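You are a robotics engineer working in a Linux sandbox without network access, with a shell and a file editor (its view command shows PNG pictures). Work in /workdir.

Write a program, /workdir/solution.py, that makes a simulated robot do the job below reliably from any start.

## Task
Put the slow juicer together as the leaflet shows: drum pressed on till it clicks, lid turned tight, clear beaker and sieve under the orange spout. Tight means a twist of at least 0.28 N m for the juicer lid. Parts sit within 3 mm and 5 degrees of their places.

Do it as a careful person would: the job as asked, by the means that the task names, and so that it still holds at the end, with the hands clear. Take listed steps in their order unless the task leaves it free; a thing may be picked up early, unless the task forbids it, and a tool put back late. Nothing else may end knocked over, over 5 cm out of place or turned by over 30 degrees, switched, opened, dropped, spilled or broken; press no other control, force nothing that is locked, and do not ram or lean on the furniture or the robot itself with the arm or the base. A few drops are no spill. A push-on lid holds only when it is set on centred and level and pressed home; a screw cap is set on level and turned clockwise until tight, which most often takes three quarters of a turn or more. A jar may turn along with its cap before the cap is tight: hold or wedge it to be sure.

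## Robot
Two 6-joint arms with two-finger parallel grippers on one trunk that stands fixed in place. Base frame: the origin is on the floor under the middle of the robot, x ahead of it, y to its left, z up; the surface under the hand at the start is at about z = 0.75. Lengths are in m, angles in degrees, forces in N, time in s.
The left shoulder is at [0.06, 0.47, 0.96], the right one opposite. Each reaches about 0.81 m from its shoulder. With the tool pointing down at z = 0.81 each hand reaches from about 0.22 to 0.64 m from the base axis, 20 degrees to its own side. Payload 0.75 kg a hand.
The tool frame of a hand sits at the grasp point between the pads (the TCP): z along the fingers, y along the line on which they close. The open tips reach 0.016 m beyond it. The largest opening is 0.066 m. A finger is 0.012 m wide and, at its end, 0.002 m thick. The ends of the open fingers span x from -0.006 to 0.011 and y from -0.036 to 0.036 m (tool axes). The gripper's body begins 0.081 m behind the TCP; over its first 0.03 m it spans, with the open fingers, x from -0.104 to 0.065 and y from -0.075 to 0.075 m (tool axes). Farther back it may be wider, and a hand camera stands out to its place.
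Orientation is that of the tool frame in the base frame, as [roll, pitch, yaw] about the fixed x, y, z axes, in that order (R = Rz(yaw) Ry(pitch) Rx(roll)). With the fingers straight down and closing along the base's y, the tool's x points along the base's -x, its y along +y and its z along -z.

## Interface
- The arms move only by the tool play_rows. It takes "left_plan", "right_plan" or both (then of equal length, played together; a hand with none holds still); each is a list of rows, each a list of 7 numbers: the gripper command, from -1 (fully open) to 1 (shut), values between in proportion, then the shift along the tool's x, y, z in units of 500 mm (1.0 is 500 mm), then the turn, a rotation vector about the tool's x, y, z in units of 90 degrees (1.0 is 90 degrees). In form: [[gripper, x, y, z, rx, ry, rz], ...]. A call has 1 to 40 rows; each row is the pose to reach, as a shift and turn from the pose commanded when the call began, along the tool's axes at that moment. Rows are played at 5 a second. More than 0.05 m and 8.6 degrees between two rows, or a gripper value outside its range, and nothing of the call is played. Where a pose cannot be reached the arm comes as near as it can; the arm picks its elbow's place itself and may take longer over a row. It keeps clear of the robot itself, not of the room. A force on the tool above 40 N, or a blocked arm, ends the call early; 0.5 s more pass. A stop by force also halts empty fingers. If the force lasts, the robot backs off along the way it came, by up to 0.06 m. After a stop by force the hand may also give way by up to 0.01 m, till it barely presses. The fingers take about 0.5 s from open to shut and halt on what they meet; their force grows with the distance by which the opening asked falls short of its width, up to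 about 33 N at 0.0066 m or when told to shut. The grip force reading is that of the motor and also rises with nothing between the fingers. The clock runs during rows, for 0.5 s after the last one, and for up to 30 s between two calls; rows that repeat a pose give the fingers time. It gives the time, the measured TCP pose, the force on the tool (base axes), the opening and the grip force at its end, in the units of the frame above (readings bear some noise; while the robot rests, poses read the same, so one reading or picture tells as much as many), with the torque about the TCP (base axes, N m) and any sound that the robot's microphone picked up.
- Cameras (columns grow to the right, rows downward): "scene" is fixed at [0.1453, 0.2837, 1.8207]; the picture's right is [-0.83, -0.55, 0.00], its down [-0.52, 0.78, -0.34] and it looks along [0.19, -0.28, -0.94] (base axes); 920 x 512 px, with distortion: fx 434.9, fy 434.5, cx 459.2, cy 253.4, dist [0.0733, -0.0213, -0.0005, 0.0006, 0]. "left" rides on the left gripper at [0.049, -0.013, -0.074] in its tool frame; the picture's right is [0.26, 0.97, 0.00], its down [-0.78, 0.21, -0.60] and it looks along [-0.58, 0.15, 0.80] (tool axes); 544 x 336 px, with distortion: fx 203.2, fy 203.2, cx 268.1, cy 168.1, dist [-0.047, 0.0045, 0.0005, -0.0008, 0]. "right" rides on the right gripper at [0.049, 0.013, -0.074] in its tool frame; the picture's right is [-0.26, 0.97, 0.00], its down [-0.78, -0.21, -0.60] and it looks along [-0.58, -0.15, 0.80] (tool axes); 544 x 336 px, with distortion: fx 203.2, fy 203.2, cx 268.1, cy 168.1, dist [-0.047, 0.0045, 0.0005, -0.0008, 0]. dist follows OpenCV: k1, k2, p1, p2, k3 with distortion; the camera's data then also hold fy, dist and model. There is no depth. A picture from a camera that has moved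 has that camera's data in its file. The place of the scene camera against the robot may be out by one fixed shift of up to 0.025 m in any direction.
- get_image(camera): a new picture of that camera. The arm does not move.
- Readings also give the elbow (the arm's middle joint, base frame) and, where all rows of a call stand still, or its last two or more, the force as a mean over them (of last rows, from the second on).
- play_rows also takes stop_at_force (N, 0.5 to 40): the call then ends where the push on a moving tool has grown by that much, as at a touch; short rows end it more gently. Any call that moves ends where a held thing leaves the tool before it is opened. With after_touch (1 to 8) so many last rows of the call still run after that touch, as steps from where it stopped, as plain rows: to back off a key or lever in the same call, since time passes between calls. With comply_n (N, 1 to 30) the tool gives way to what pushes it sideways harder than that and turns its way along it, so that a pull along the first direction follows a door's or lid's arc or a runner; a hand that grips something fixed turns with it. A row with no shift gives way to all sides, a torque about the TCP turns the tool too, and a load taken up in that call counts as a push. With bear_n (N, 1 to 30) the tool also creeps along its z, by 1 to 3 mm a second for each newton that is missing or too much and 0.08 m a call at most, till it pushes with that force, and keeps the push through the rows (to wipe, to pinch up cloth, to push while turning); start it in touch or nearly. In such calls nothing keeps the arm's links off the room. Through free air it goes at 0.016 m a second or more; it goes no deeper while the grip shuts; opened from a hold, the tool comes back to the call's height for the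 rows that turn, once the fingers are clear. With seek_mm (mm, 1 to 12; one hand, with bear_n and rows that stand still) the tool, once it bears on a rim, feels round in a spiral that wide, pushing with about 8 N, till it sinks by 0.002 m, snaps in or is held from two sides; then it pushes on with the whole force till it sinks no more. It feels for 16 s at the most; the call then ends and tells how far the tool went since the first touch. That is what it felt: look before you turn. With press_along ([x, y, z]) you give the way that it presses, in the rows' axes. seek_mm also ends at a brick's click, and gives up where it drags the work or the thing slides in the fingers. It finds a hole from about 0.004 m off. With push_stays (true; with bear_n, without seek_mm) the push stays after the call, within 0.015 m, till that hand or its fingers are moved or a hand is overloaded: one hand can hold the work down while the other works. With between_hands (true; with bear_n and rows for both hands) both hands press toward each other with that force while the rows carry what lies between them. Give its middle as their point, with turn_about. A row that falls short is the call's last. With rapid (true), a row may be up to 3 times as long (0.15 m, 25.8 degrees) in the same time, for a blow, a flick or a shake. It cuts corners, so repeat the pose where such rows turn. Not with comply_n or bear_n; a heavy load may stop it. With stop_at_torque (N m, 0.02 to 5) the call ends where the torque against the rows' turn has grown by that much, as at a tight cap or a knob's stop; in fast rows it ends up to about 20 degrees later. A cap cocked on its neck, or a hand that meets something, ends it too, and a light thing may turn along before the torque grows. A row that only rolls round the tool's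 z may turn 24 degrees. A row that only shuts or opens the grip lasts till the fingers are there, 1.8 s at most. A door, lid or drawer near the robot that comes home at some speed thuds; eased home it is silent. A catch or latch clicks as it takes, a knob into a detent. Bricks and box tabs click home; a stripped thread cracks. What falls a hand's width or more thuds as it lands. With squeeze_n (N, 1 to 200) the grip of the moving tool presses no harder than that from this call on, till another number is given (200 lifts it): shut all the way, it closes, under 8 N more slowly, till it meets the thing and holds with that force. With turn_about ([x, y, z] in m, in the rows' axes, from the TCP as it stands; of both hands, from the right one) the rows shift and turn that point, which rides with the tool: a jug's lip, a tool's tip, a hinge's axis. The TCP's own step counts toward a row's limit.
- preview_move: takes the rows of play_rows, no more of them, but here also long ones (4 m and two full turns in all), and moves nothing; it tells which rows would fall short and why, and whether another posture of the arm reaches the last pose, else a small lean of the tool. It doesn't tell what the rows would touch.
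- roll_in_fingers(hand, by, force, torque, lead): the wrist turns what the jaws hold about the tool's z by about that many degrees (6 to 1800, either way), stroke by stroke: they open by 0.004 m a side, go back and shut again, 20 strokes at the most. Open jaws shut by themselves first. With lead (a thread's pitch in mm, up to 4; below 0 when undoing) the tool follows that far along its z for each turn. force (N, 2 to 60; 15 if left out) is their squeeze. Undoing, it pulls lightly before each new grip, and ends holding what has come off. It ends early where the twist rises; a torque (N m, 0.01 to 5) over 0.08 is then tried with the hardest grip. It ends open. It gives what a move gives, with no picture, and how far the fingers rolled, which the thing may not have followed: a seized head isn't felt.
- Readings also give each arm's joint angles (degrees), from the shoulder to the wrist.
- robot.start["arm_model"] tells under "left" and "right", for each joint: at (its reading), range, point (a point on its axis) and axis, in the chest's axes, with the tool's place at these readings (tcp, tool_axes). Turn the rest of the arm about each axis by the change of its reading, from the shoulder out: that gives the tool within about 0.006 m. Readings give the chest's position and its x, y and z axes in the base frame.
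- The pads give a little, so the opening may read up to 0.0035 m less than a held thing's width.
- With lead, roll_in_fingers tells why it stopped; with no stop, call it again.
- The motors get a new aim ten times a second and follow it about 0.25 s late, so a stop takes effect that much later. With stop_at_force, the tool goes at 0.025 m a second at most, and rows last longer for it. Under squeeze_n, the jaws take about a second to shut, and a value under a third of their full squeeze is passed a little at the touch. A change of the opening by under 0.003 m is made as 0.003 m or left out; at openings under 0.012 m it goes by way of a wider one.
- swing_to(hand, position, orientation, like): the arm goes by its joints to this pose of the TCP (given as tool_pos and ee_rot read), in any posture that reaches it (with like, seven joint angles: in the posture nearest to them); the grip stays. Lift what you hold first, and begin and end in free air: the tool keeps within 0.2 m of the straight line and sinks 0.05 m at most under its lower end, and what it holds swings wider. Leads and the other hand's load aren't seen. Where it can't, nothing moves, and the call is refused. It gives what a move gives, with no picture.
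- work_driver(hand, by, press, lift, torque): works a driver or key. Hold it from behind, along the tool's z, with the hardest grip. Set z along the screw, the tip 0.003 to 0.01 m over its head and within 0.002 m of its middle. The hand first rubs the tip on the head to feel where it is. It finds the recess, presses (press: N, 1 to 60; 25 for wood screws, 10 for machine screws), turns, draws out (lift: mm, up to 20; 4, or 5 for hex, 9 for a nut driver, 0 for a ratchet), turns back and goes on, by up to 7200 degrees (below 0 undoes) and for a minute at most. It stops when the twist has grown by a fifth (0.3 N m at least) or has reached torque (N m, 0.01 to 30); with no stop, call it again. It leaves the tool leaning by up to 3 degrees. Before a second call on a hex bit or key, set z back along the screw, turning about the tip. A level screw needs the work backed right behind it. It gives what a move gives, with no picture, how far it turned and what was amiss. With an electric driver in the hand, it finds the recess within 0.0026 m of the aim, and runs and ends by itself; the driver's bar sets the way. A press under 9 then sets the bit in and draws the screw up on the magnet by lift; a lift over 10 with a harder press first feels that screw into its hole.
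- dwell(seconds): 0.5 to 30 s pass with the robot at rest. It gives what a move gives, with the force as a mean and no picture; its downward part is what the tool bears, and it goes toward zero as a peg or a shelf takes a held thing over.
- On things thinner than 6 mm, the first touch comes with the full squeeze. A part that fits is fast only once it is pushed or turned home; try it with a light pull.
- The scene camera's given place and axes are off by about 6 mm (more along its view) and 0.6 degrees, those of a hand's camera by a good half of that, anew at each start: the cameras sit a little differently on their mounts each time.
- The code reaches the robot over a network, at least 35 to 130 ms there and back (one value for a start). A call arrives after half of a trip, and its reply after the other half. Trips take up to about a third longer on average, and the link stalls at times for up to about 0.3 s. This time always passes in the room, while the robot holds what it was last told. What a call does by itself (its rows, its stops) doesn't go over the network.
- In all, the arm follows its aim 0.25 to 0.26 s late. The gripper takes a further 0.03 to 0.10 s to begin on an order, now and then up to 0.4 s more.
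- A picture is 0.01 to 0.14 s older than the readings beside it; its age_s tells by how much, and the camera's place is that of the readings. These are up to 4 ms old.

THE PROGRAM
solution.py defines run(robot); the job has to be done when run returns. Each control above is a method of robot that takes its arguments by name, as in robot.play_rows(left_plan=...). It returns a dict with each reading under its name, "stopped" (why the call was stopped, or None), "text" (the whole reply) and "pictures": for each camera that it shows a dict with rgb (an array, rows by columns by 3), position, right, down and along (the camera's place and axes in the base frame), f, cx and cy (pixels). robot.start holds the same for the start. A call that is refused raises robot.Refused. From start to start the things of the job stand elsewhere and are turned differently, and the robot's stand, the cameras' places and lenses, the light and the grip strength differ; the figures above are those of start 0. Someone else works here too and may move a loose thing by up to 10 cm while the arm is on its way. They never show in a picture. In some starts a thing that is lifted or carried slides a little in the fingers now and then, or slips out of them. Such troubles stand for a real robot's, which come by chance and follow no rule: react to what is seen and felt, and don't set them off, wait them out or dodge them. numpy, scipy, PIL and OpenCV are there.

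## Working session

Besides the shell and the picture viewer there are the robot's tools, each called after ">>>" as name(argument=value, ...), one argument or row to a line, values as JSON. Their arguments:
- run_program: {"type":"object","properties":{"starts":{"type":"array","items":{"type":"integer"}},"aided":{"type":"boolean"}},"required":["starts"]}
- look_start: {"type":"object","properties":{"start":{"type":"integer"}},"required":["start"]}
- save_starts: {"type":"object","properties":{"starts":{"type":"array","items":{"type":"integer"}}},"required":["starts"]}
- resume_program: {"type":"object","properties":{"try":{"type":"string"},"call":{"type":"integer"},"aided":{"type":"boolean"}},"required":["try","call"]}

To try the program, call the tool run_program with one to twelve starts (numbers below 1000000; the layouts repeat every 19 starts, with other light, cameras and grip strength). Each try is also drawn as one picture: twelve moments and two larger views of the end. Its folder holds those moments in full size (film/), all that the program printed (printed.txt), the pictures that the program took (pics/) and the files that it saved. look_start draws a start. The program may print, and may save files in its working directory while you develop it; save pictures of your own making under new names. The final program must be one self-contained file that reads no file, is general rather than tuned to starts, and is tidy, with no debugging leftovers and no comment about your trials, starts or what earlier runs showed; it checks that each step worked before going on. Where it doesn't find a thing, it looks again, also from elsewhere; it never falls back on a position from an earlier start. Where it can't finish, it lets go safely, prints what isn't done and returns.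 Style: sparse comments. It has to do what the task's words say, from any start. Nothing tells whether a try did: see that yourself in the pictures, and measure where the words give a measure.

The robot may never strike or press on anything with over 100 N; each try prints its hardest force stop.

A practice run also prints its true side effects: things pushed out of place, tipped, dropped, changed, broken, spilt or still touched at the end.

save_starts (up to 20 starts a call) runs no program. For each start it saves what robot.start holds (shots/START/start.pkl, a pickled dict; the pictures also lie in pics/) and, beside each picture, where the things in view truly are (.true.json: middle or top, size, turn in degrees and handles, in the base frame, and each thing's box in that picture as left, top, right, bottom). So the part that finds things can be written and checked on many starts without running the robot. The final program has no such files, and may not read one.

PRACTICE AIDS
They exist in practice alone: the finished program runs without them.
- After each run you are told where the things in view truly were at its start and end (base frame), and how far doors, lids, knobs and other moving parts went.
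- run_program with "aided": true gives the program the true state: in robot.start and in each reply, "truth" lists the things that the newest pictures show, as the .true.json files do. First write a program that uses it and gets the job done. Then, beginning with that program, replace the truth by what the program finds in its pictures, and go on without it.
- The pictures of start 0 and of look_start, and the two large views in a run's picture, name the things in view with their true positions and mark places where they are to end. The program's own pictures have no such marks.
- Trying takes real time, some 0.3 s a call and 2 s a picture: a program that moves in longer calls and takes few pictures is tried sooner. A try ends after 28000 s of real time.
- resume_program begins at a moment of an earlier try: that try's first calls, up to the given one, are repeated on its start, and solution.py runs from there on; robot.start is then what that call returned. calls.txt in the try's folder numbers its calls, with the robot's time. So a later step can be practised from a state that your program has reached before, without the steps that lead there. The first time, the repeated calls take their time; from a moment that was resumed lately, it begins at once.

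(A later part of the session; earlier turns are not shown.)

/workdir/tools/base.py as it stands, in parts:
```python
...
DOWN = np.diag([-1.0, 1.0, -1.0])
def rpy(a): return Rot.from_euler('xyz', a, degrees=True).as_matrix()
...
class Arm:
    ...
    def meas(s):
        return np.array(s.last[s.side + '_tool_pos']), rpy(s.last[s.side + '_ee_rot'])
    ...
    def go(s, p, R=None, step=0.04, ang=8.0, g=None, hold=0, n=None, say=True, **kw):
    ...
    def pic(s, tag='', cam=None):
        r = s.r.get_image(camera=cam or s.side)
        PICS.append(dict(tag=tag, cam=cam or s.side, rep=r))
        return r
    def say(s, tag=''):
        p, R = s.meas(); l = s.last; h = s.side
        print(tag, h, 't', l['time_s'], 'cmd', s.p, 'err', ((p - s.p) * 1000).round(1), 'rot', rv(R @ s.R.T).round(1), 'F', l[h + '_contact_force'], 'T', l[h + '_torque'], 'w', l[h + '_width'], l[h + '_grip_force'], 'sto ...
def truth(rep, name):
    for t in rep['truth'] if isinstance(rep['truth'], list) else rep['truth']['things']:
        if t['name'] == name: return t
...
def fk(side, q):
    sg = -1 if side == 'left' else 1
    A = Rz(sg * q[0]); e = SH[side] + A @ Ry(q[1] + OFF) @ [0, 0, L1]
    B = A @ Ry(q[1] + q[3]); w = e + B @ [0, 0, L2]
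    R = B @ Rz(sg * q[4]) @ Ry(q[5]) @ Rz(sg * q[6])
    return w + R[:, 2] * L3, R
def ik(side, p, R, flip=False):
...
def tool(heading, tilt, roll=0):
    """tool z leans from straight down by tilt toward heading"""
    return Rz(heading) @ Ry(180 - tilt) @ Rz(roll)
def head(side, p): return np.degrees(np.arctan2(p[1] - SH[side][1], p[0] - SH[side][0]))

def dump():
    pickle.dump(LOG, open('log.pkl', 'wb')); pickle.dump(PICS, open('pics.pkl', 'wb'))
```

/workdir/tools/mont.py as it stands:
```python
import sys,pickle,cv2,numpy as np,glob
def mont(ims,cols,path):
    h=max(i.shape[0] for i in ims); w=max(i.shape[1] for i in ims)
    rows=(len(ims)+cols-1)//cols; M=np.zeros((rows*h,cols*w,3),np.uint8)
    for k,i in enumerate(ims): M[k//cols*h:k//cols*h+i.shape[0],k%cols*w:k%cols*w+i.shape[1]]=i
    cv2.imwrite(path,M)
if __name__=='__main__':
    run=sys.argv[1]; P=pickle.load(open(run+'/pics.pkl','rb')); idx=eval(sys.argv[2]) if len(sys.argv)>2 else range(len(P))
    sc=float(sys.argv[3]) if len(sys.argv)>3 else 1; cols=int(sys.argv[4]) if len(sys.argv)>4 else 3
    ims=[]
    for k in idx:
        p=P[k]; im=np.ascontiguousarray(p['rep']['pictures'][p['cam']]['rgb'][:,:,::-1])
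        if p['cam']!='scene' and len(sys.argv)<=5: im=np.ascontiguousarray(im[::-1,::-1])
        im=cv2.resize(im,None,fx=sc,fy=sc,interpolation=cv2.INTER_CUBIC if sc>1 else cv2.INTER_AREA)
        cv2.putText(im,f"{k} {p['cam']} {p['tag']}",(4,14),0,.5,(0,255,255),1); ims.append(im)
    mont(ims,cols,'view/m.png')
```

View /workdir/view/a.png

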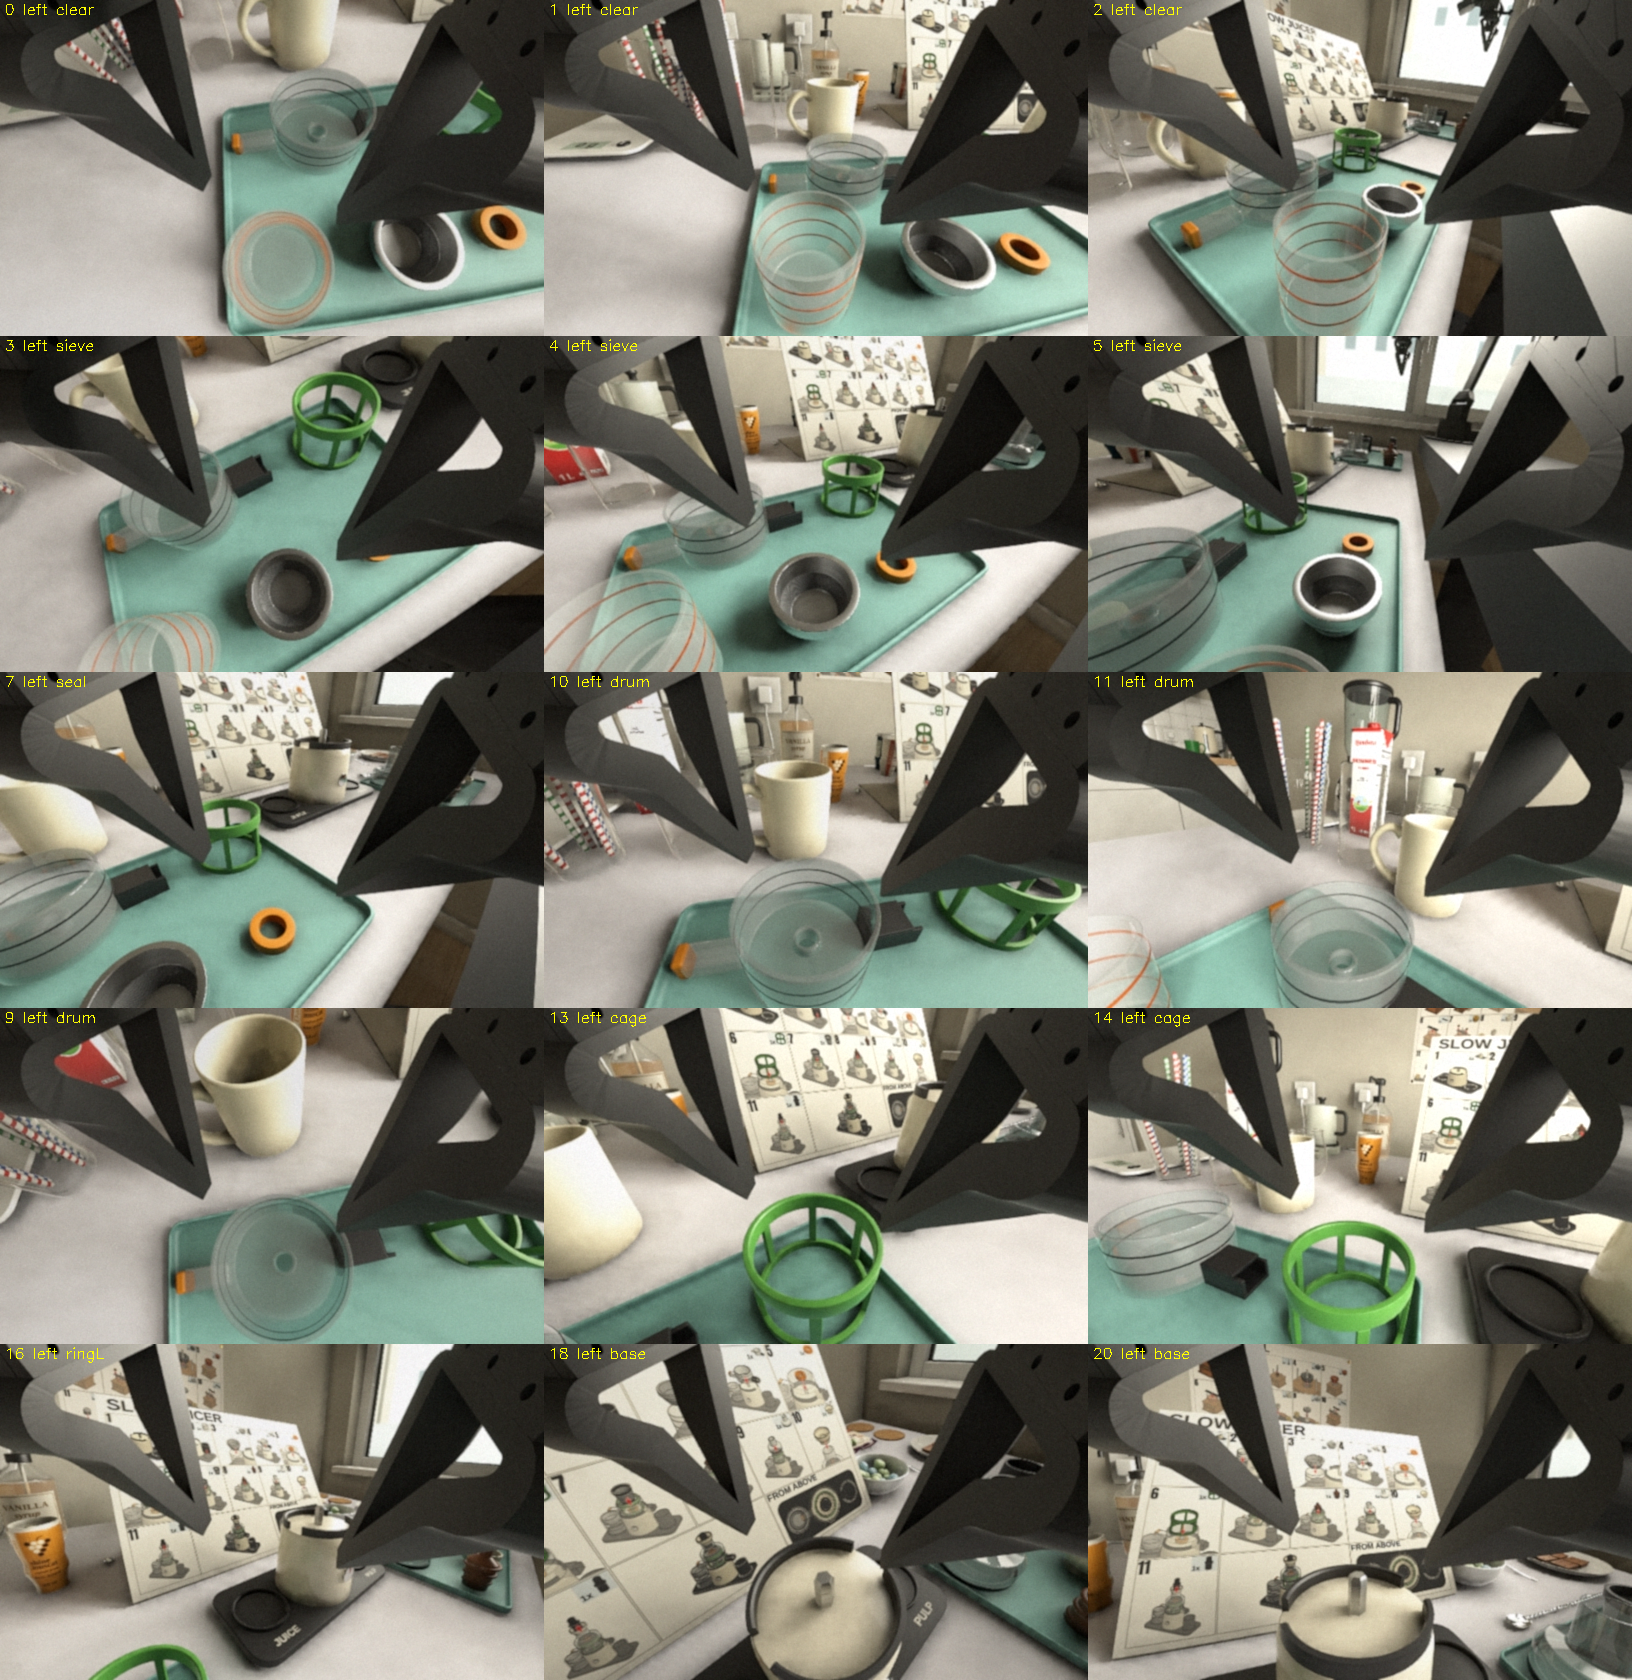

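View /workdir/view/b.png

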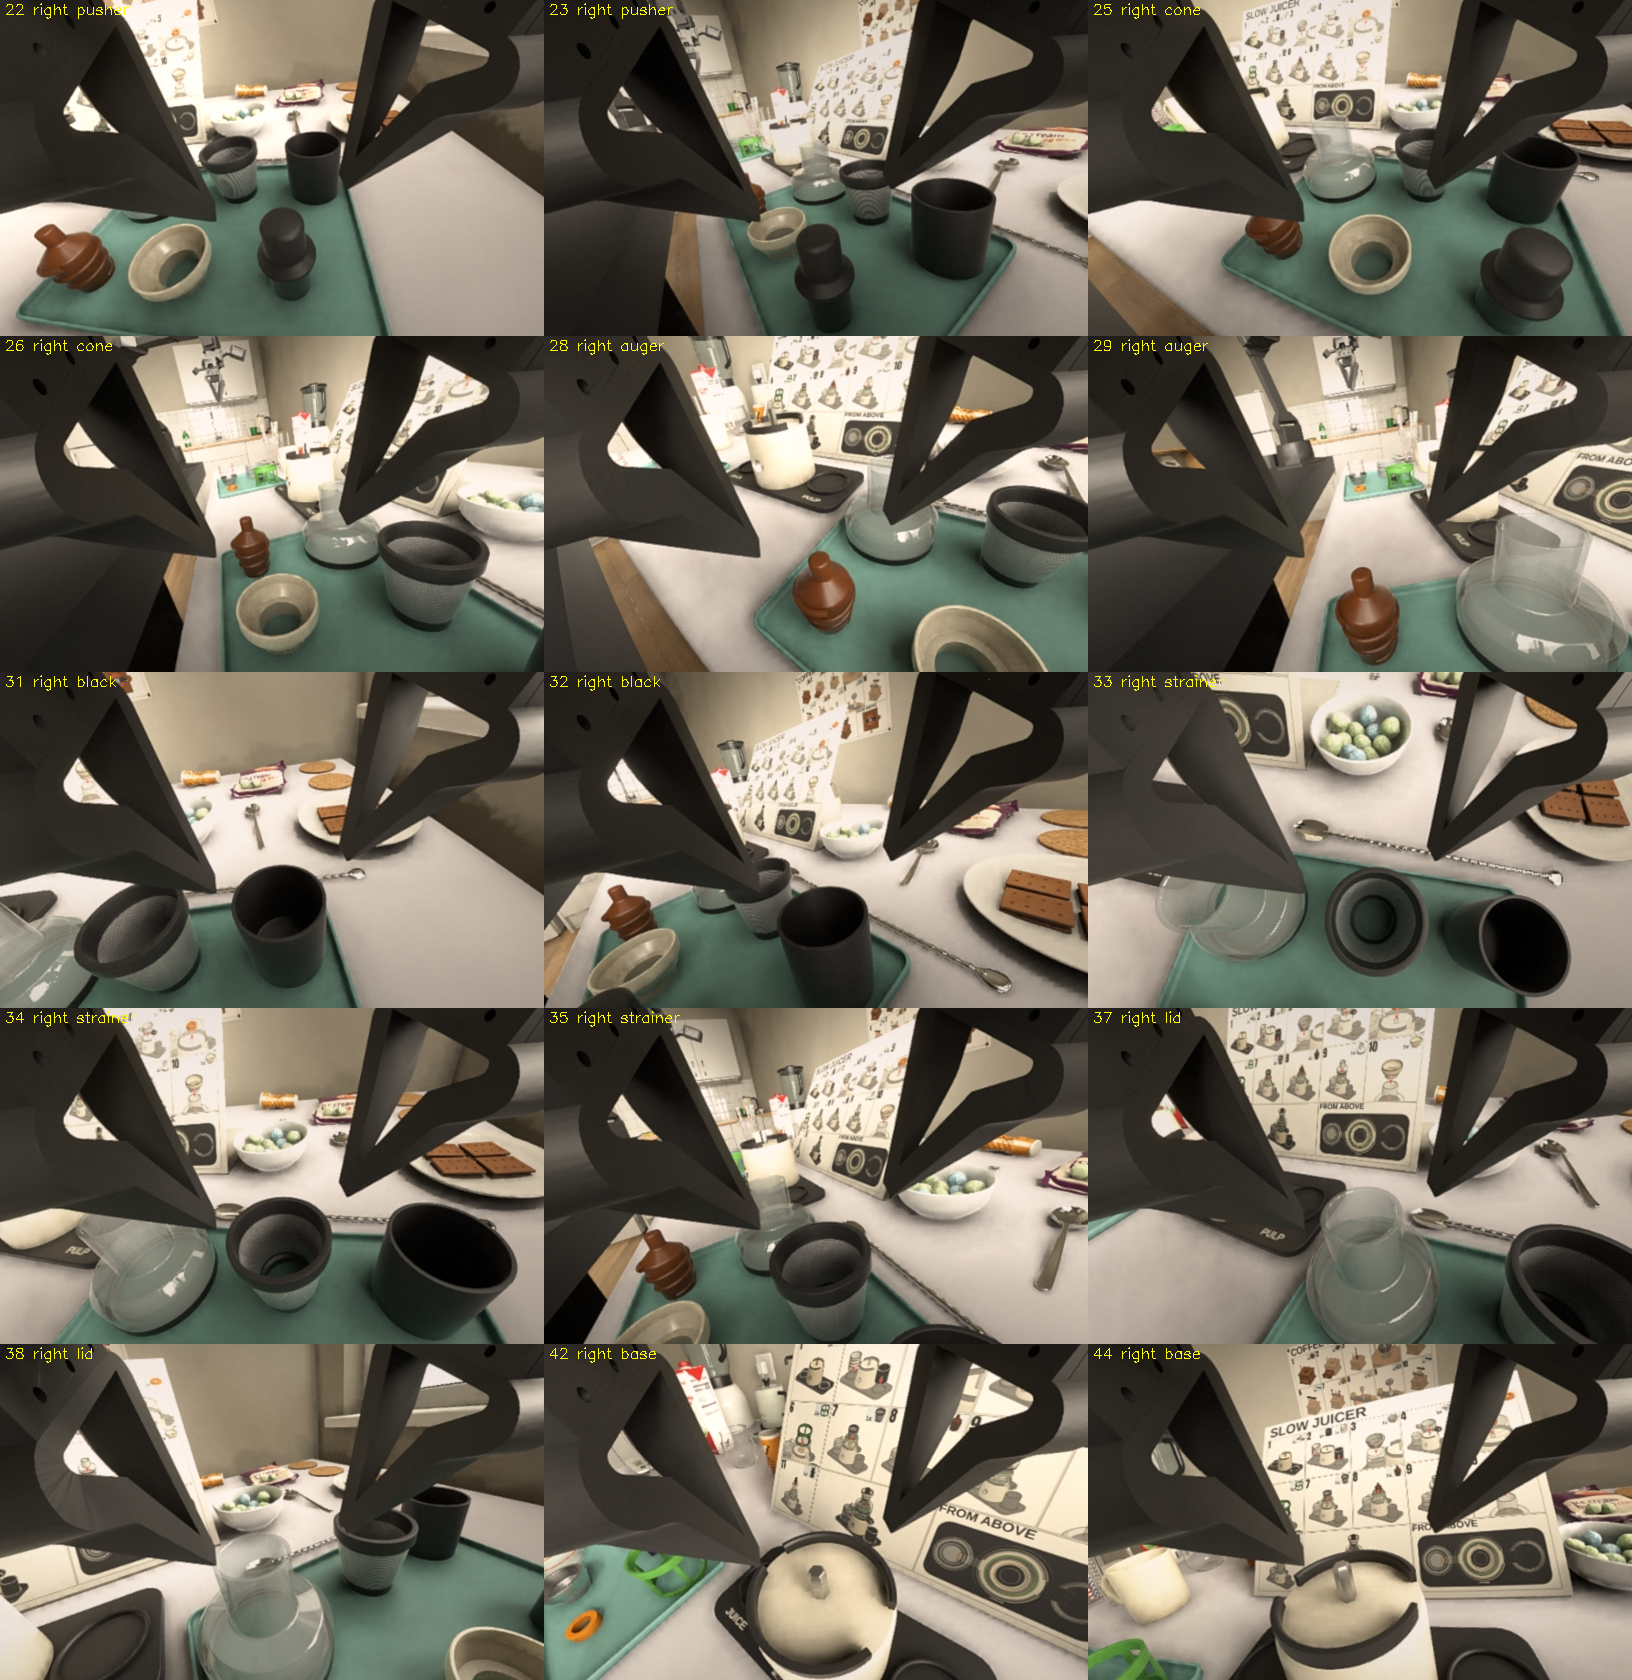

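```bash
cd /workdir
cat >> tools/base.py <<'EOF'
def settle(a, p, R=None, n=3, **kw):
    R = a.R if R is None else R
    a.go(p, R, hold=1, say=False, **kw)
    for _ in range(n):
        m, _R = a.meas()
        if np.linalg.norm(m - p) < .0015: break
        a.go(a.p + (p - m), R, hold=1, say=False)
    a.say('settled %s' % ((a.meas()[0] - p) * 1000).round(1))
def tr(rep, name):
    t = truth(rep, name)
    return None if t is None else (t['centre'], t['yaw'], t['tilt'])
EOF
cat > tools/e4.py <<'EOF'
def run(robot):
    a=Arm(robot,'left'); b=Arm(robot,'right')
    b.go([0.30,-0.35,1.05],DOWN)
    c=np.array([.602,.056,.87]); R=tool(head('left',c),42)
    a.go(c+[-.04,.03,.07],R); settle(a,c+[0,0,.035]); a.pic('above')
    settle(a,c); a.pic('at')
    a.go(a.p,g=1,hold=4); a.pic('shut')
    for k in range(4):
        a.go(a.p+[-.04,0,0],step=.008,hold=2); print(tr(a.pic('drag'),'slow juicer base'))
    a.go(a.p+[0,0,.03],step=.008,hold=2); print(tr(a.pic('lift'),'slow juicer base'))
    a.go(a.p+[0,0,-.03],step=.008,hold=2)
    a.go(a.p,g=-1,hold=3); a.go(a.p+[0,0,.08]); a.go([.3,.35,1.05],DOWN); a.pic('end','scene')
    dump()
EOF
cat tools/base.py tools/e4.py > solution.py
```

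```text
(no output)
```

>>> run_program(
  starts=[11],
  aided=true,
)

```text
start 11: the program ran to its end; ended at 32 s after 28 calls; force stops 0; side effects: none; picture: runs/005_start11/film.png
truly, at the start (base frame, m): slow juicer base middle [0.602, 0.056, 0.813], turned -92.0 degrees; green wiper cage middle [0.531, 0.266, 0.781], turned -92.0 degrees; clear juice beaker middle [0.427, 0.476, 0.786], turned -92.0 degrees; froth sieve middle [0.423, 0.382, 0.769], turned -92.0 degrees; orange seal middle [0.42, 0.3, 0.759], turned -92.0 degrees; cone strainer middle [0.539, -0.267, 0.786], turned -87.0 degrees; black pulp beaker middle [0.544, -0.361, 0.786], turned -87.0 degrees; brown auger middle [0.416, -0.157, 0.788], turned -87.0 degrees; cream feed cone middle [0.426, -0.248, 0.771], turned -87.0 degrees; black pusher middle [0.431, -0.342, 0.79], turned -87.0 degrees; juicing drum middle [0.537, 0.423, 0.779], turned -92.0 degrees; juicer lid middle [0.528, -0.157, 0.796], turned -87.0 degrees; left juicer tray middle [0.481, 0.37, 0.756], turned -92.0 degrees; right juicer tray middle [0.482, -0.254, 0.756], turned -87.0 degrees
truly, at the end (base frame, m): slow juicer base middle [0.482, 0.082, 0.813], turned -81.0 degrees; green wiper cage middle [0.53, 0.27, 0.781], turned -92.0 degrees; clear juice beaker middle [0.425, 0.48, 0.786], turned -92.0 degrees; froth sieve middle [0.422, 0.386, 0.769], turned -92.0 degrees; orange seal middle [0.418, 0.305, 0.759], turned -92.0 degrees; cone strainer middle [0.539, -0.267, 0.786], turned -87.0 degrees; black pulp beaker middle [0.544, -0.361, 0.786], turned -87.0 degrees; brown auger middle [0.416, -0.157, 0.788], turned -87.0 degrees; cream feed cone middle [0.426, -0.248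, 0.771], turned -87.0 degrees; black pusher middle [0.431, -0.342, 0.79], turned -87.0 degrees; juicing drum middle [0.535, 0.427, 0.779], turned -92.0 degrees; juicer lid middle [0.528, -0.157, 0.796], turned -87.0 degrees; left juicer tray middle [0.479, 0.376, 0.756], turned -92.0 degrees; right juicer tray middle [0.482, -0.254, 0.756], turned -87.0 degrees; bar spoon middle [0.625, -0.31, 0.754], turned 88.0 degrees
 right t 1.8 cmd [ 0.3  -0.35  1.05] err [1.1 5.3 0.8] rot [ 0.4  0.4 -0.1] F [5.3, 2.9, 3.2] T [-0.05, 0.02, -0.1] w 0.066 0.0 stop None []
 left t 4.0 cmd [0.562 0.086 0.94 ] err [-5.7  1.4 -2.7] rot [0.4 0.8 0. ] F [-6.4, 4.3, 0.9] T [0.03, 0.0, 0.02] w 0.066 0.2 stop None []
settled [-0.2 -0.8  0.5] left t 7.4 cmd [0.6073 0.0588 0.9054] err [-5.5 -3.6  0.1] rot [ 0.1  0.6 -0.3] F [-8.6, 4.6, 0.3] T [0.05, 0.07, 0.01] w 0.066 0.0 stop None []
settled [ 0.1 -2.1  0.4] left t 11.7 cmd [0.6    0.0582 0.862 ] err [ 2.1 -4.3  8.4] rot [-0.5 -0.5 -0.3] F [2.9, -2.6, 5.6] T [0.24, 0.03, 0.11] w 0.066 0.0 stop None []
 left t 13.9 cmd [0.6    0.0582 0.862 ] err [-2.7 -7.6  5.2] rot [-0.1 -0.3 -0.8] F [-3.0, 0.9, 1.9] T [-0.01, -0.32, -0.1] w 0.0119 33.2 stop None []
 left t 16.2 cmd [0.56   0.0582 0.862 ] err [13.2  3.4  4.8] rot [-0.5 -1.5 -0.1] F [18.7, -11.4, -0.5] T [0.41, -0.35, 0.06] w 0.0119 33.3 stop None []
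([0.58, 0.067, 0.813], -89.0, 0)
 left t 18.6 cmd [0.52   0.0582 0.862 ] err [22.5 12.8  5.2] rot [-0.2 -1.6  0.9] F [17.3, -9.5, 0.1] T [0.19, -0.47, -0.11] w 0.0119 32.9 stop None []
([0.551, 0.076, 0.813], -86.0, 0)
 left t 20.8 cmd [0.48   0.0582 0.862 ] err [26.7 19.8  5.6] rot [-0.2 -1.4  2.1] F [14.0, -4.2, -0.1] T [0.25, -0.39, 0.0] w 0.0119 33.0 stop None []
([0.518, 0.082, 0.813], -82.0, 0)
 left t 23.0 cmd [0.44   0.0582 0.862 ] err [34.6 20.7 10.8] rot [-0.6 -1.7  2.8] F [17.5, -4.6, 0.7] T [0.13, -0.45, 0.0] w 0.0125 32.8 stop None []
([0.491, 0.083, 0.818], -80.0, 6)
 left t 25.0 cmd [0.44   0.0582 0.892 ] err [ 17.2  20.1 -16.4] rot [1.7 0.8 2.3] F [12.4, -5.4, -10.7] T [0.11, -0.26, 0.0] w 0.0125 32.8 stop None []
([0.477, 0.082, 0.821], -80.0, 9)
 left t 27.0 cmd [0.44   0.0582 0.862 ] err [25.7 21.7  8.2] rot [ 0.1 -0.8  3.1] F [9.2, 2.8, 3.5] T [0.17, -0.06, 0.18] w 0.0116 33.2 stop None []
 left t 28.8 cmd [0.44   0.0582 0.862 ] err [23.3 20.5  8.7] rot [-0.1 -0.5  3.3] F [2.4, 8.4, 6.7] T [-0.04, 0.2, -0.12] w 0.0644 0.0 stop None []
 left t 29.9 cmd [0.44   0.0582 0.942 ] err [ -2.4   0.6 -11.3] rot [ 1.   1.  -0.2] F [-0.6, -0.3, -2.7] T [-0.06, -0.04, -0.01] w 0.066 0.2 stop None []
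 left t 32.3 cmd [0.3  0.35 1.05] err [ 1.4 -0.4  0.8] rot [-0.5 -0.3  0.1] F [3.6, -2.7, 1.1] T [0.03, -0.06, 0.06] w 0.066 0.0 stop None []
```

```bash
cd /workdir
python3 - <<'EOF'
import sys; sys.path.insert(0,'/workdir/tools')
from base import *
P=pickle.load(open('/workdir/runs/004_start8/pics.pkl','rb'))
for k in (4,25):
    r=P[k]['rep']; print([x for x in r.keys()][:40] if k==4 else '')
    for t in r['truth']: print(t)
EOF
ls runs/004_start8/pics | head -12
```

```text
['stopped', 'text', 'taken', 'truth', 'pictures']
{'name': 'slow juicer base', 'centre': [0.45, 0.005, 0.813], 'size': [0.27, 0.12, 0.126], 'yaw': -90.0, 'tilt': 0, 'foot_top_z': [0.75, 0.876]}
{'name': 'green wiper cage', 'centre': [0.393, 0.227, 0.781], 'size': [0.075, 0.075, 0.055], 'yaw': -88.0, 'tilt': 0, 'foot_top_z': [0.754, 0.809]}
{'name': 'clear juice beaker', 'centre': [0.274, 0.429, 0.786], 'size': [0.059, 0.059, 0.064], 'yaw': -88.0, 'tilt': 0, 'foot_top_z': [0.754, 0.818]}
{'name': 'froth sieve', 'centre': [0.277, 0.335, 0.769], 'size': [0.059, 0.059, 0.031], 'yaw': -88.0, 'tilt': 0, 'foot_top_z': [0.754, 0.785]}
{'name': 'orange seal', 'centre': [0.28, 0.253, 0.759], 'size': [0.034, 0.034, 0.01], 'yaw': -88.0, 'tilt': 0, 'foot_top_z': [0.754, 0.764]}
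{'name': 'cone strainer', 'centre': [0.401, -0.316, 0.786], 'size': [0.066, 0.066, 0.065], 'yaw': -90.0, 'tilt': 0, 'foot_top_z': [0.754, 0.819]}
{'name': 'black pulp beaker', 'centre': [0.401, -0.41, 0.786], 'size': [0.059, 0.059, 0.064], 'yaw': -90.0, 'tilt': 0, 'foot_top_z': [0.754, 0.818]}
{'name': 'brown auger', 'centre': [0.283, -0.2, 0.788], 'size': [0.046, 0.046, 0.069], 'yaw': -90.0, 'tilt': 0, 'foot_top_z': [0.754, 0.823]}
{'name': 'cream feed cone', 'centre': [0.289, -0.292, 0.771], 'size': [0.062, 0.062, 0.034], 'yaw': -90.0, 'tilt': 0, 'foot_top_z': [0.754, 0.788]}
{'name': 'black pusher', 'centre': [0.289, -0.386, 0.79], 'size': [0.04, 0.04, 0.072], 'yaw': -90.0, 'tilt': 0, 'foot_top_z': [0.754, 0.826]}
{'name': 'juicing drum', 'centre': [0.388, 0.383, 0.779], 'size': [0.166, 0.086, 0.05], 'yaw': -88.0, 'tilt': 0, 'foot_top_z': [0.754, 0.804]}
{'name': 'juicer lid', 'centre': [0.395, -0.206, 0.796], 'size': [0.094, 0.094, 0.084], 'yaw': -90.0, 'tilt': 0, 'foot_top_z': [0.754, 0.838]}
{'name': 'left juicer tray', 'centre': [0.336, 0.327, 0.756], 'size': [0.3, 0.21, 0.012], 'yaw': -88.0, 'tilt': 0, 'foot_top_z': [0.75, 0.762]}
{'name': 'mug', 'centre': [0.52, 0.395, 0.797], 'size': [0.116, 0.078, 0.095], 'yaw': 110.0, 'tilt': 0, 'foot_top_z': [0.75, 0.845], 'handles': [[0.502, 0.445, 0.805]]}
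{'name': 'right juicer tray', 'centre': [0.345, -0.3, 0.756], 'size': [0.3, 0.21, 0.012], 'yaw': -90.0, 'tilt': 0, 'foot_top_z': [0.75, 0.762]}
{'name': 'tall glass', 'centre': [0.54, 0.5, 0.825], 'size': [0.064, 0.062, 0.15], 'yaw': -90.0, 'tilt': 0, 'foot_top_z': [0.75, 0.9]}

{'name': 'slow juicer base', 'centre': [0.45, 0.005, 0.813], 'size': [0.27, 0.12, 0.126], 'yaw': -90.0, 'tilt': 0, 'foot_top_z': [0.75, 0.876]}
{'name': 'green wiper cage', 'centre': [0.393, 0.227, 0.781], 'size': [0.075, 0.075, 0.055], 'yaw': -88.0, 'tilt': 0, 'foot_top_z': [0.754, 0.809]}
{'name': 'clear juice beaker', 'centre': [0.274, 0.429, 0.786], 'size': [0.059, 0.059, 0.064], 'yaw': -88.0, 'tilt': 0, 'foot_top_z': [0.754, 0.818]}
{'name': 'froth sieve', 'centre': [0.277, 0.335, 0.769], 'size': [0.059, 0.059, 0.031], 'yaw': -88.0, 'tilt': 0, 'foot_top_z': [0.754, 0.785]}
{'name': 'orange seal', 'centre': [0.28, 0.253, 0.759], 'size': [0.034, 0.034, 0.01], 'yaw': -88.0, 'tilt': 0, 'foot_top_z': [0.754, 0.764]}
{'name': 'cone strainer', 'centre': [0.401, -0.316, 0.786], 'size': [0.066, 0.066, 0.065], 'yaw': -90.0, 'tilt': 0, 'foot_top_z': [0.754, 0.819]}
{'name': 'black pulp beaker', 'centre': [0.401, -0.41, 0.786], 'size': [0.059, 0.059, 0.064], 'yaw': -90.0, 'tilt': 0, 'foot_top_z': [0.754, 0.818]}
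{'name': 'brown auger', 'centre': [0.283, -0.2, 0.788], 'size': [0.046, 0.046, 0.069], 'yaw': -90.0, 'tilt': 0, 'foot_top_z': [0.754, 0.823]}
{'name': 'cream feed cone', 'centre': [0.289, -0.292, 0.771], 'size': [0.062, 0.062, 0.034], 'yaw': -90.0, 'tilt': 0, 'foot_top_z': [0.754, 0.788]}
{'name': 'black pusher', 'centre': [0.289, -0.386, 0.79], 'size': [0.04, 0.04, 0.072], 'yaw': -90.0, 'tilt': 0, 'foot_top_z': [0.754, 0.826]}
{'name': 'juicing drum', 'centre': [0.388, 0.383, 0.779], 'size': [0.166, 0.086, 0.05], 'yaw': -88.0, 'tilt': 0, 'foot_top_z': [0.754, 0.804]}
{'name': 'juicer lid', 'centre': [0.395, -0.206, 0.796], 'size': [0.094, 0.094, 0.084], 'yaw': -90.0, 'tilt': 0, 'foot_top_z': [0.754, 0.838]}
{'name': 'right juicer tray', 'centre': [0.345, -0.3, 0.756], 'size': [0.3, 0.21, 0.012], 'yaw': -90.0, 'tilt': 0, 'foot_top_z': [0.75, 0.762]}
{'name': 'bar spoon', 'centre': [0.475, -0.36, 0.754], 'size': [0.29, 0.024, 0.007], 'yaw': 88.0, 'tilt': 0, 'foot_top_z': [0.75, 0.757], 'handles': [[0.473, -0.404, 0.753]]}
{'name': 'left juicer tray', 'centre': [0.336, 0.327, 0.756], 'size': [0.3, 0.21, 0.012], 'yaw': -88.0, 'tilt': 0, 'foot_top_z': [0.75, 0.762]}
{'name': 'blue ice cream ball', 'centre': [0.563, -0.27, 0.779], 'size': [0.024, 0.024, 0.024], 'yaw': -10.0, 'tilt': 1, 'foot_top_z': [0.767, 0.791]}
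000_left.json
000_left.png
000_right.json
000_right.png
000_scene.json
000_scene.png
005_left.json
005_left.png
007_left.json
007_left.png
009_left.json
009_left.png
```

```bash
cd /workdir; cat > tools/cal0.py <<'EOF'
import sys; sys.path.insert(0,'/workdir/tools')
from base import *
from scipy.optimize import least_squares
P=pickle.load(open('/workdir/runs/004_start8/pics.pkl','rb'))
def camT(side):
    sg=-1 if side=='left' else 1
    c=pickle.load(open('/workdir/shots/0/start.pkl','rb')); p=c['pictures'][side]
    R=np.array(c['arm_model'][side]['tool_axes']).T
    return p,c
def Tof(c):
    T=np.eye(4); T[:3,:3]=Rot.from_matrix(np.c_[c['right'],c['down'],c['along']]).as_matrix(); T[:3,3]=c['position']; return T
def Tpr(p,R):
    T=np.eye(4); T[:3,:3]=R; T[:3,3]=p; return T
MOUNT={}
for side in ('left','right'):
    Ms=[]
    for s in range(19):
        c=pickle.load(open(f'/workdir/shots/{s}/start.pkl','rb'))
        Ms.append(np.linalg.inv(Tpr(c[side+'_tool_pos'],rpy(c[side+'_ee_rot'])))@Tof(c['pictures'][side]))
    Ms=np.array(Ms); M=Tpr(Ms[:,:3,3].mean(0),Rot.from_matrix(Ms[:,:3,:3]).mean().as_matrix()); MOUNT[side]=M
    if __name__=='__main__': print(side,M[:3,3],Ms[:,:3,3].std(0),Rot.from_matrix(M[:3,:3]).as_euler('ZXZ',degrees=True), np.abs(Rot.from_matrix(M[:3,:3].T@Ms[:,:3,:3]).as_rotvec(degrees=True)).max(0)); print(M)
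def proj(c,T,X):
    x=(np.asarray(X)-T[:3,3])@T[:3,:3]; a=x[...,0]/x[...,2]; b=x[...,1]/x[...,2]; r=a*a+b*b; k1,k2,p1,p2,_=c['dist']; g=1+k1*r+k2*r*r
    return np.stack([c['f']*(a*g+2*p1*a*b+p2*(r+2*a*a))+c['cx'],c['fy']*(b*g+p1*(r+2*b*b)+2*p2*a*b)+c['cy']],-1)
def qof(p):
    T=Tof(p['rep']['pictures'][p['cam']])@np.linalg.inv(MOUNT[p['cam']]); return ik(p['cam'],T[:3,3],T[:3,:3])
W={'clear':(.274,.429,.818),'sieve':(.277,.335,.785),'seal':(.28,.253,.764),'drum':(.388,.383,.804),'cage':(.393,.227,.809),'shaft':(.45,.005,.876),
'strainer':(.401,-.316,.819),'black':(.401,-.41,.818),'auger':(.283,-.2,.823),'cone':(.289,-.292,.788),'pusher':(.289,-.386,.826),'lid':(.395,-.206,.838)}
OBS={'left':[(0,'clear',279,270),(0,'sieve',417,245),(0,'seal',502,226),(0,'drum',323,108),(4,'sieve',814,588),(4,'seal',896,564),(4,'cage',853,466),(5,'sieve',1337,585),(5,'seal',1358,542),(7,'seal',272,928),(7,'shaft',322,738),(13,'cage',813,1248),(14,'cage',1348,1262),(18,'shaft',824,1578),(20,'shaft',1358,1578),(3,'cage',336,400),(3,'sieve',289,593),(16,'shaft',321,1508)],
'right':[(22,'pusher',283,225),(22,'auger',48,231),(22,'cone',170,259),(22,'strainer',229,153),(22,'black',314,148),(23,'pusher',820,236),(23,'black',953,198),(26,'auger',247,520),(26,'cone',277,603),(26,'strainer',434,544),(28,'auger',819,559),(29,'auger',1361,572),(31,'black',280,901),(33,'strainer',1376,921),(34,'strainer',279,1237),(35,'strainer',820,1253),(35,'auger',655,1235),(42,'shaft',817,1573),(44,'shaft',1345,1570),(38,'lid',253,1563)]}
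if __name__=='__main__':
  for side,obs in OBS.items():
    def res(d):
        r=[]
        for k,n,X,Y in obs:
            q=qof(P[k])+np.array([d[0],d[1],0,d[2],d[3],d[4],d[5]]); T=Tpr(*fk(side,q))@MOUNT[side]
            r+=list(proj(P[k]['rep']['pictures'][side],T,W[n])-[543-X%544,335-Y%336])
        return np.r_[r,d*.3]
    s=least_squares(res,np.zeros(6),loss='soft_l1',f_scale=2); print(side,s.x.round(2)); print(s.fun[:-6].reshape(-1,2).round(0).tolist())
EOF
python3 tools/cal0.py
```

```text
left [ 0.0486 -0.0129 -0.0752] [0.0002 0.0002 0.0002] [-104.8388   36.6397 -179.9762] [0.1475 0.1168 0.1021]
[[ 0.2558 -0.7758 -0.5769  0.0486]
 [ 0.9667  0.2051  0.1528 -0.0129]
 [-0.0002 -0.5968  0.8024 -0.0752]
 [ 0.      0.      0.      1.    ]]
right [ 0.0486  0.0129 -0.0747] [0.0007 0.0007 0.0002] [-75.1557  36.648  179.9974] [0.1575 0.1035 0.127 ]
[[-0.2562 -0.7756 -0.577   0.0486]
 [ 0.9666 -0.2055 -0.1529  0.0129]
 [ 0.     -0.5969  0.8023 -0.0747]
 [ 0.      0.      0.      1.    ]]
left [ 1.84  0.72 -1.34 -4.93  1.95 -3.93]
[[-5.0, 5.0], [-3.0, 1.0], [-0.0, -2.0], [-1.0, 0.0], [-2.0, -1.0], [1.0, -1.0], [1.0, -2.0], [-5.0, -1.0], [-1.0, -3.0], [-0.0, -2.0], [-0.0, 5.0], [0.0, 9.0], [-3.0, 4.0], [2.0, 2.0], [1.0, -1.0], [1.0, -4.0], [-2.0, 2.0], [3.0, -2.0]]
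right [-0.42 -0.15 -0.72  2.12  1.72 -1.56]
[[5.0, -1.0], [3.0, 1.0], [2.0, 3.0], [1.0, 1.0], [3.0, -0.0], [1.0, -2.0], [0.0, 1.0], [-0.0, 1.0], [-1.0, -0.0], [2.0, -1.0], [-0.0, -3.0], [-3.0, -5.0], [2.0, -1.0], [3.0, 2.0], [1.0, 0.0], [-2.0, -2.0], [1.0, 1.0], [-3.0, -1.0], [-2.0, 1.0], [-0.0, 4.0]]
```

```bash
cd /workdir; python3 - <<'EOF'
import sys; sys.path.insert(0,'/workdir/tools')
from base import *
L=pickle.load(open('/workdir/runs/004_start8/log.pkl','rb'))
prev={}
for l in L:
    s=l['side']; r=l['rep']; qc=ik(s,l['p'],l['R']); qm=ik(s,r[s+'_tool_pos'],rpy(r[s+'_ee_rot']))
    I=[0,1,3,4,5,6]
    if s in prev and s=='left': print(s,'q',qm[I].round(0),'move',(qm-prev[s])[I].round(0),'err',(qm-qc)[I].round(2))
    prev[s]=qm
EOF
```

```text
left q [ 10.   3. 131.   1.  57.  -1.] move [-25.  14.  17.   1. -19. -37.] err [ 0.22 -0.38  0.1   1.46 -0.59 -0.72]
left q [  9. -22. 160.   5.  20.  -5.] move [ -1. -25.  29.   4. -37.  -4.] err [ 0.32  0.16 -0.13  2.69 -0.27 -1.54]
left q [ -22.  -11.  157.   52.   44. -125.] move [ -32.   11.   -4.   47.   24. -119.] err [ 0.25  0.35  0.77  2.39  0.48 -1.58]
left q [ 31.   8. 124.   1.  60.  -2.] move [ 53.  19. -33. -52.  16. 123.] err [-0.27 -1.01  1.08  0.89 -0.66 -1.12]
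left q [ 31. -17. 156.   3.  19.  -4.] move [ -0. -25.  32.   3. -41.  -3.] err [ 0.09 -0.33 -0.05  1.9  -0.09 -1.54]
left q [   1.   -7.  151.   52.   43. -123.] move [ -30.   10.   -4.   49.   25. -119.] err [ 0.26 -0.32  0.58  1.73  0.45 -1.19]
left q [ 44.  16. 111.   0.  64.  -1.] move [ 43.  23. -40. -52.  21. 122.] err [-0.28 -0.92  0.77  0.23 -0.44 -0.57]
left q [ 44.  -8. 148.   2.  18.  -2.] move [ -0. -24.  36.   2. -46.  -1.] err [ 0.05  0.11 -0.06  0.82 -0.45 -0.63]
left q [  17.   -0.  143.   52.   43. -119.] move [ -27.    8.   -5.   50.   25. -117.] err [ 0.42 -0.51  0.46  1.39  0.13 -0.72]
left q [ 15.  21. 103.   1.  67.  -1.] move [ -2.  21. -39. -51.  25. 117.] err [ 0.23 -0.38  0.67  0.99 -0.27 -0.79]
left q [ 14.  -0. 139.   4.  20.  -4.] move [ -1. -22.  35.   3. -47.  -3.] err [ 0.14  0.46 -0.33  2.99  0.02 -2.35]
left q [ 36.   4. 137. -51.  39. 112.] move [ 22.   4.  -1. -55.  19. 116.] err [-0.18 -0.69  0.52  0.3  -0.75 -0.24]
left q [35. 33. 83.  0. 76. -0.] move [  -0.   29.  -55.   51.   37. -112.] err [-0.23 -0.55  0.6   0.43 -0.24 -0.01]
left q [ 35.  11. 123.   2.  24.  -2.] move [ -0. -22.  40.   2. -52.  -2.] err [-0.06  0.56 -0.21  1.38 -0.24 -0.92]
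left q [ 52.  14. 122. -48.  41. 102.] move [ 16.   2.  -1. -50.  16. 104.] err [-0.2  -0.63  0.42  0.07 -0.19 -0.05]
left q [ 52.   5. 117. -38.  51.  89.] move [ -0.  -9.  -5.  10.  11. -13.] err [-0.26  0.27  0.61 -0.07 -0.25  0.52]
left q [45. 21. 87.  0. 56.  1.] move [ -7.  16. -30.  38.   5. -88.] err [ 0.3  -0.88  1.17  0.06 -0.59  0.5 ]
left q [45. 22. 88.  0. 54.  0.] move [-0.  1.  0.  0. -2. -0.] err [ 0.15 -0.73  0.07  0.26 -0.23  0.15]
left q [45. 22. 87.  0. 56.  0.] move [-0. -0. -0.  0.  2. -0.] err [ 0.14  0.18  1.17  0.27 -0.65  0.14]
left q [ 45.  -0. 126.   0.  17.  -0.] move [ -0. -23.  38.   0. -39.  -1.] err [-0.35  0.49 -0.76  1.62  0.66 -2.02]
left q [ 44.   1. 127.   1.  13.  -1.] move [-0.  1.  2.  1. -4. -1.] err [-0.37 -0.67 -0.5   2.63  0.37 -3.05]
left q [ 44.  -0. 127.   1.  16.  -1.] move [-0. -1. -0. -0.  4.  0.] err [-0.43  0.49  0.69  2.16 -0.28 -2.6 ]
left q [ 64.   4. 121. -52.  35.  83.] move [ 20.   4.  -6. -53.  19.  84.] err [-0.27 -0.62  0.9  -0.92 -0.52  0.63]
left q [ 64.   6. 122. -55.  34.  88.] move [ 0.  2.  0. -4. -2.  5.] err [-0.22 -0.66 -0.11 -0.11  0.03 -0.  ]
left q [ 64.   5. 121. -52.  36.  83.] move [-0. -1. -0.  4.  2. -5.] err [-0.28  0.52  0.93 -0.65 -0.41  0.86]
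left q [50. 43. 49. -0. 72.  0.] move [-14.  38. -72.  51.  37. -83.] err [ 0.14 -1.45  2.72 -0.36 -1.37  0.64]
left q [50. 45. 49.  0. 71. -0.] move [-0.  1. -1.  0. -1. -0.] err [ 0.13 -0.47 -0.38 -0.04  0.15  0.15]
left q [50. 45. 48.  0. 73. -0.] move [-0. -0. -1. -0.  2. -0.] err [ 0.13 -0.27  0.88 -0.04 -0.22  0.15]
left q [50. 25. 89.  1. 29. -1.] move [  0. -19.  41.   1. -44.  -0.] err [ 0.23  1.15 -0.91  0.04  0.96  0.31]
left q [50. 25. 91.  1. 25. -1.] move [ 0. -0.  2.  0. -4. -0.] err [ 0.27 -0.54 -0.49  0.08  0.42  0.39]
left q [50. 25. 91.  1. 28. -1.] move [-0. -0. -0.  0.  3. -1.] err [ 0.16  0.92  0.7   0.56 -0.01 -0.2 ]
left q [ 58.  25.  88. -36.  37.  56.] move [  8.   0.  -2. -37.   9.  58.] err [-0.17 -0.67  0.79  0.09 -0.26 -0.38]
left q [ 58.  27.  89. -39.  34.  60.] move [ 0.  2.  1. -3. -2.  3.] err [-0.17 -0.78  0.03 -0.27 -0.08 -0.16]
left q [ 64.  19.  89. -35.  45.  58.] move [ 6. -8.  0.  4. 11. -2.] err [-0.11  0.75  0.74 -0.77 -0.55  0.83]
left q [ 26. -17. 110.   0.  86.  26.] move [-37. -36.  21.  35.  41. -31.] err [-0.26 -0.    0.31  0.31 -0.8  -0.08]
```

```bash
cd /workdir; cat >> tools/base.py <<'EOF'
I6=[0,1,3,4,5,6]
def q7(d): return np.array([d[0],d[1],0,d[2],d[3],d[4],d[5]],float)
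def goq(a,q,**kw):
    p,R=fk(a.side,q); return a.go(p,R,say=False,**kw)
def qm(a): return ik(a.side,*a.meas())
EOF
cat > tools/e5.py <<'EOF'
def run(robot):
    a=Arm(robot,'left'); b=Arm(robot,'right')
    b.go([0.30,-0.35,1.05],DOWN)
    c=np.array([.42,.06,.93]); R=tool(head('left',c)+10,35)
    a.go(c,R,hold=3); q0=ik('left',c,R); print(q0)
    x=0
    for d in [.15]*10+[-.15]*20+[.15]*12:
        x+=d; goq(a,q0+q7(np.ones(6)*x*np.array([.5,1,1,1,1,1]))); print('S %.2f'%x,(qm(a)-q0)[I6].round(2), a.last['left_contact_force'])
    for k in range(3):
        a.last=robot.dwell(seconds=3); print('dwell',(qm(a)-q0)[I6].round(2), a.last['left_contact_force'])
    for j in range(6):
        for sg in (1,-1):
            goq(a,q0+q7(np.eye(6)[j]*4*sg),hold=1); goq(a,q0,hold=3); print('H',j,sg,(qm(a)-q0)[I6].round(2)); a.pic('H%d %d'%(j,sg))
    a.go([.36,.13,1.0],DOWN); 
    # fingers over the bright table
    for arm,sg in ((a,1),(b,-1)):
        arm.go([.40,sg*.62,.90],tool(sg*60,-15),hold=2) if 0 else None
    a.go([.30,.12,1.0],DOWN); b.go([.3,-.3,1.0],DOWN)
    for arm,sg in ((a,1),(b,-1)):
        arm.go([.35,sg*.3,1.0],DOWN); arm.go([.50,sg*.12,1.0],tool(-sg*15,32),hold=2)
        for g in (-1,-.5,0,.5,1):
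            arm.go(arm.p,g=g,hold=3); arm.pic('g%.1f w%.4f'%(g,arm.last[arm.side+'_width']))
        arm.go([.35,sg*.3,1.0],DOWN,g=-1)
    # each hand seen by the other
    a.go([.36,.06,1.0],tool(-50,35),hold=2)
    for p,R in (([.36,-.06,1.02],tool(70,25)),([.27,-.06,1.04],tool(50,25)),([.33,-.10,1.06],tool(70,45))):
        b.go(p,R,hold=2); b.pic('other'); a.pic('other')
    b.go([.3,-.3,1.05],DOWN)
    dump()
EOF
cat tools/base.py tools/e5.py > solution.py
```

```text
(no output)
```

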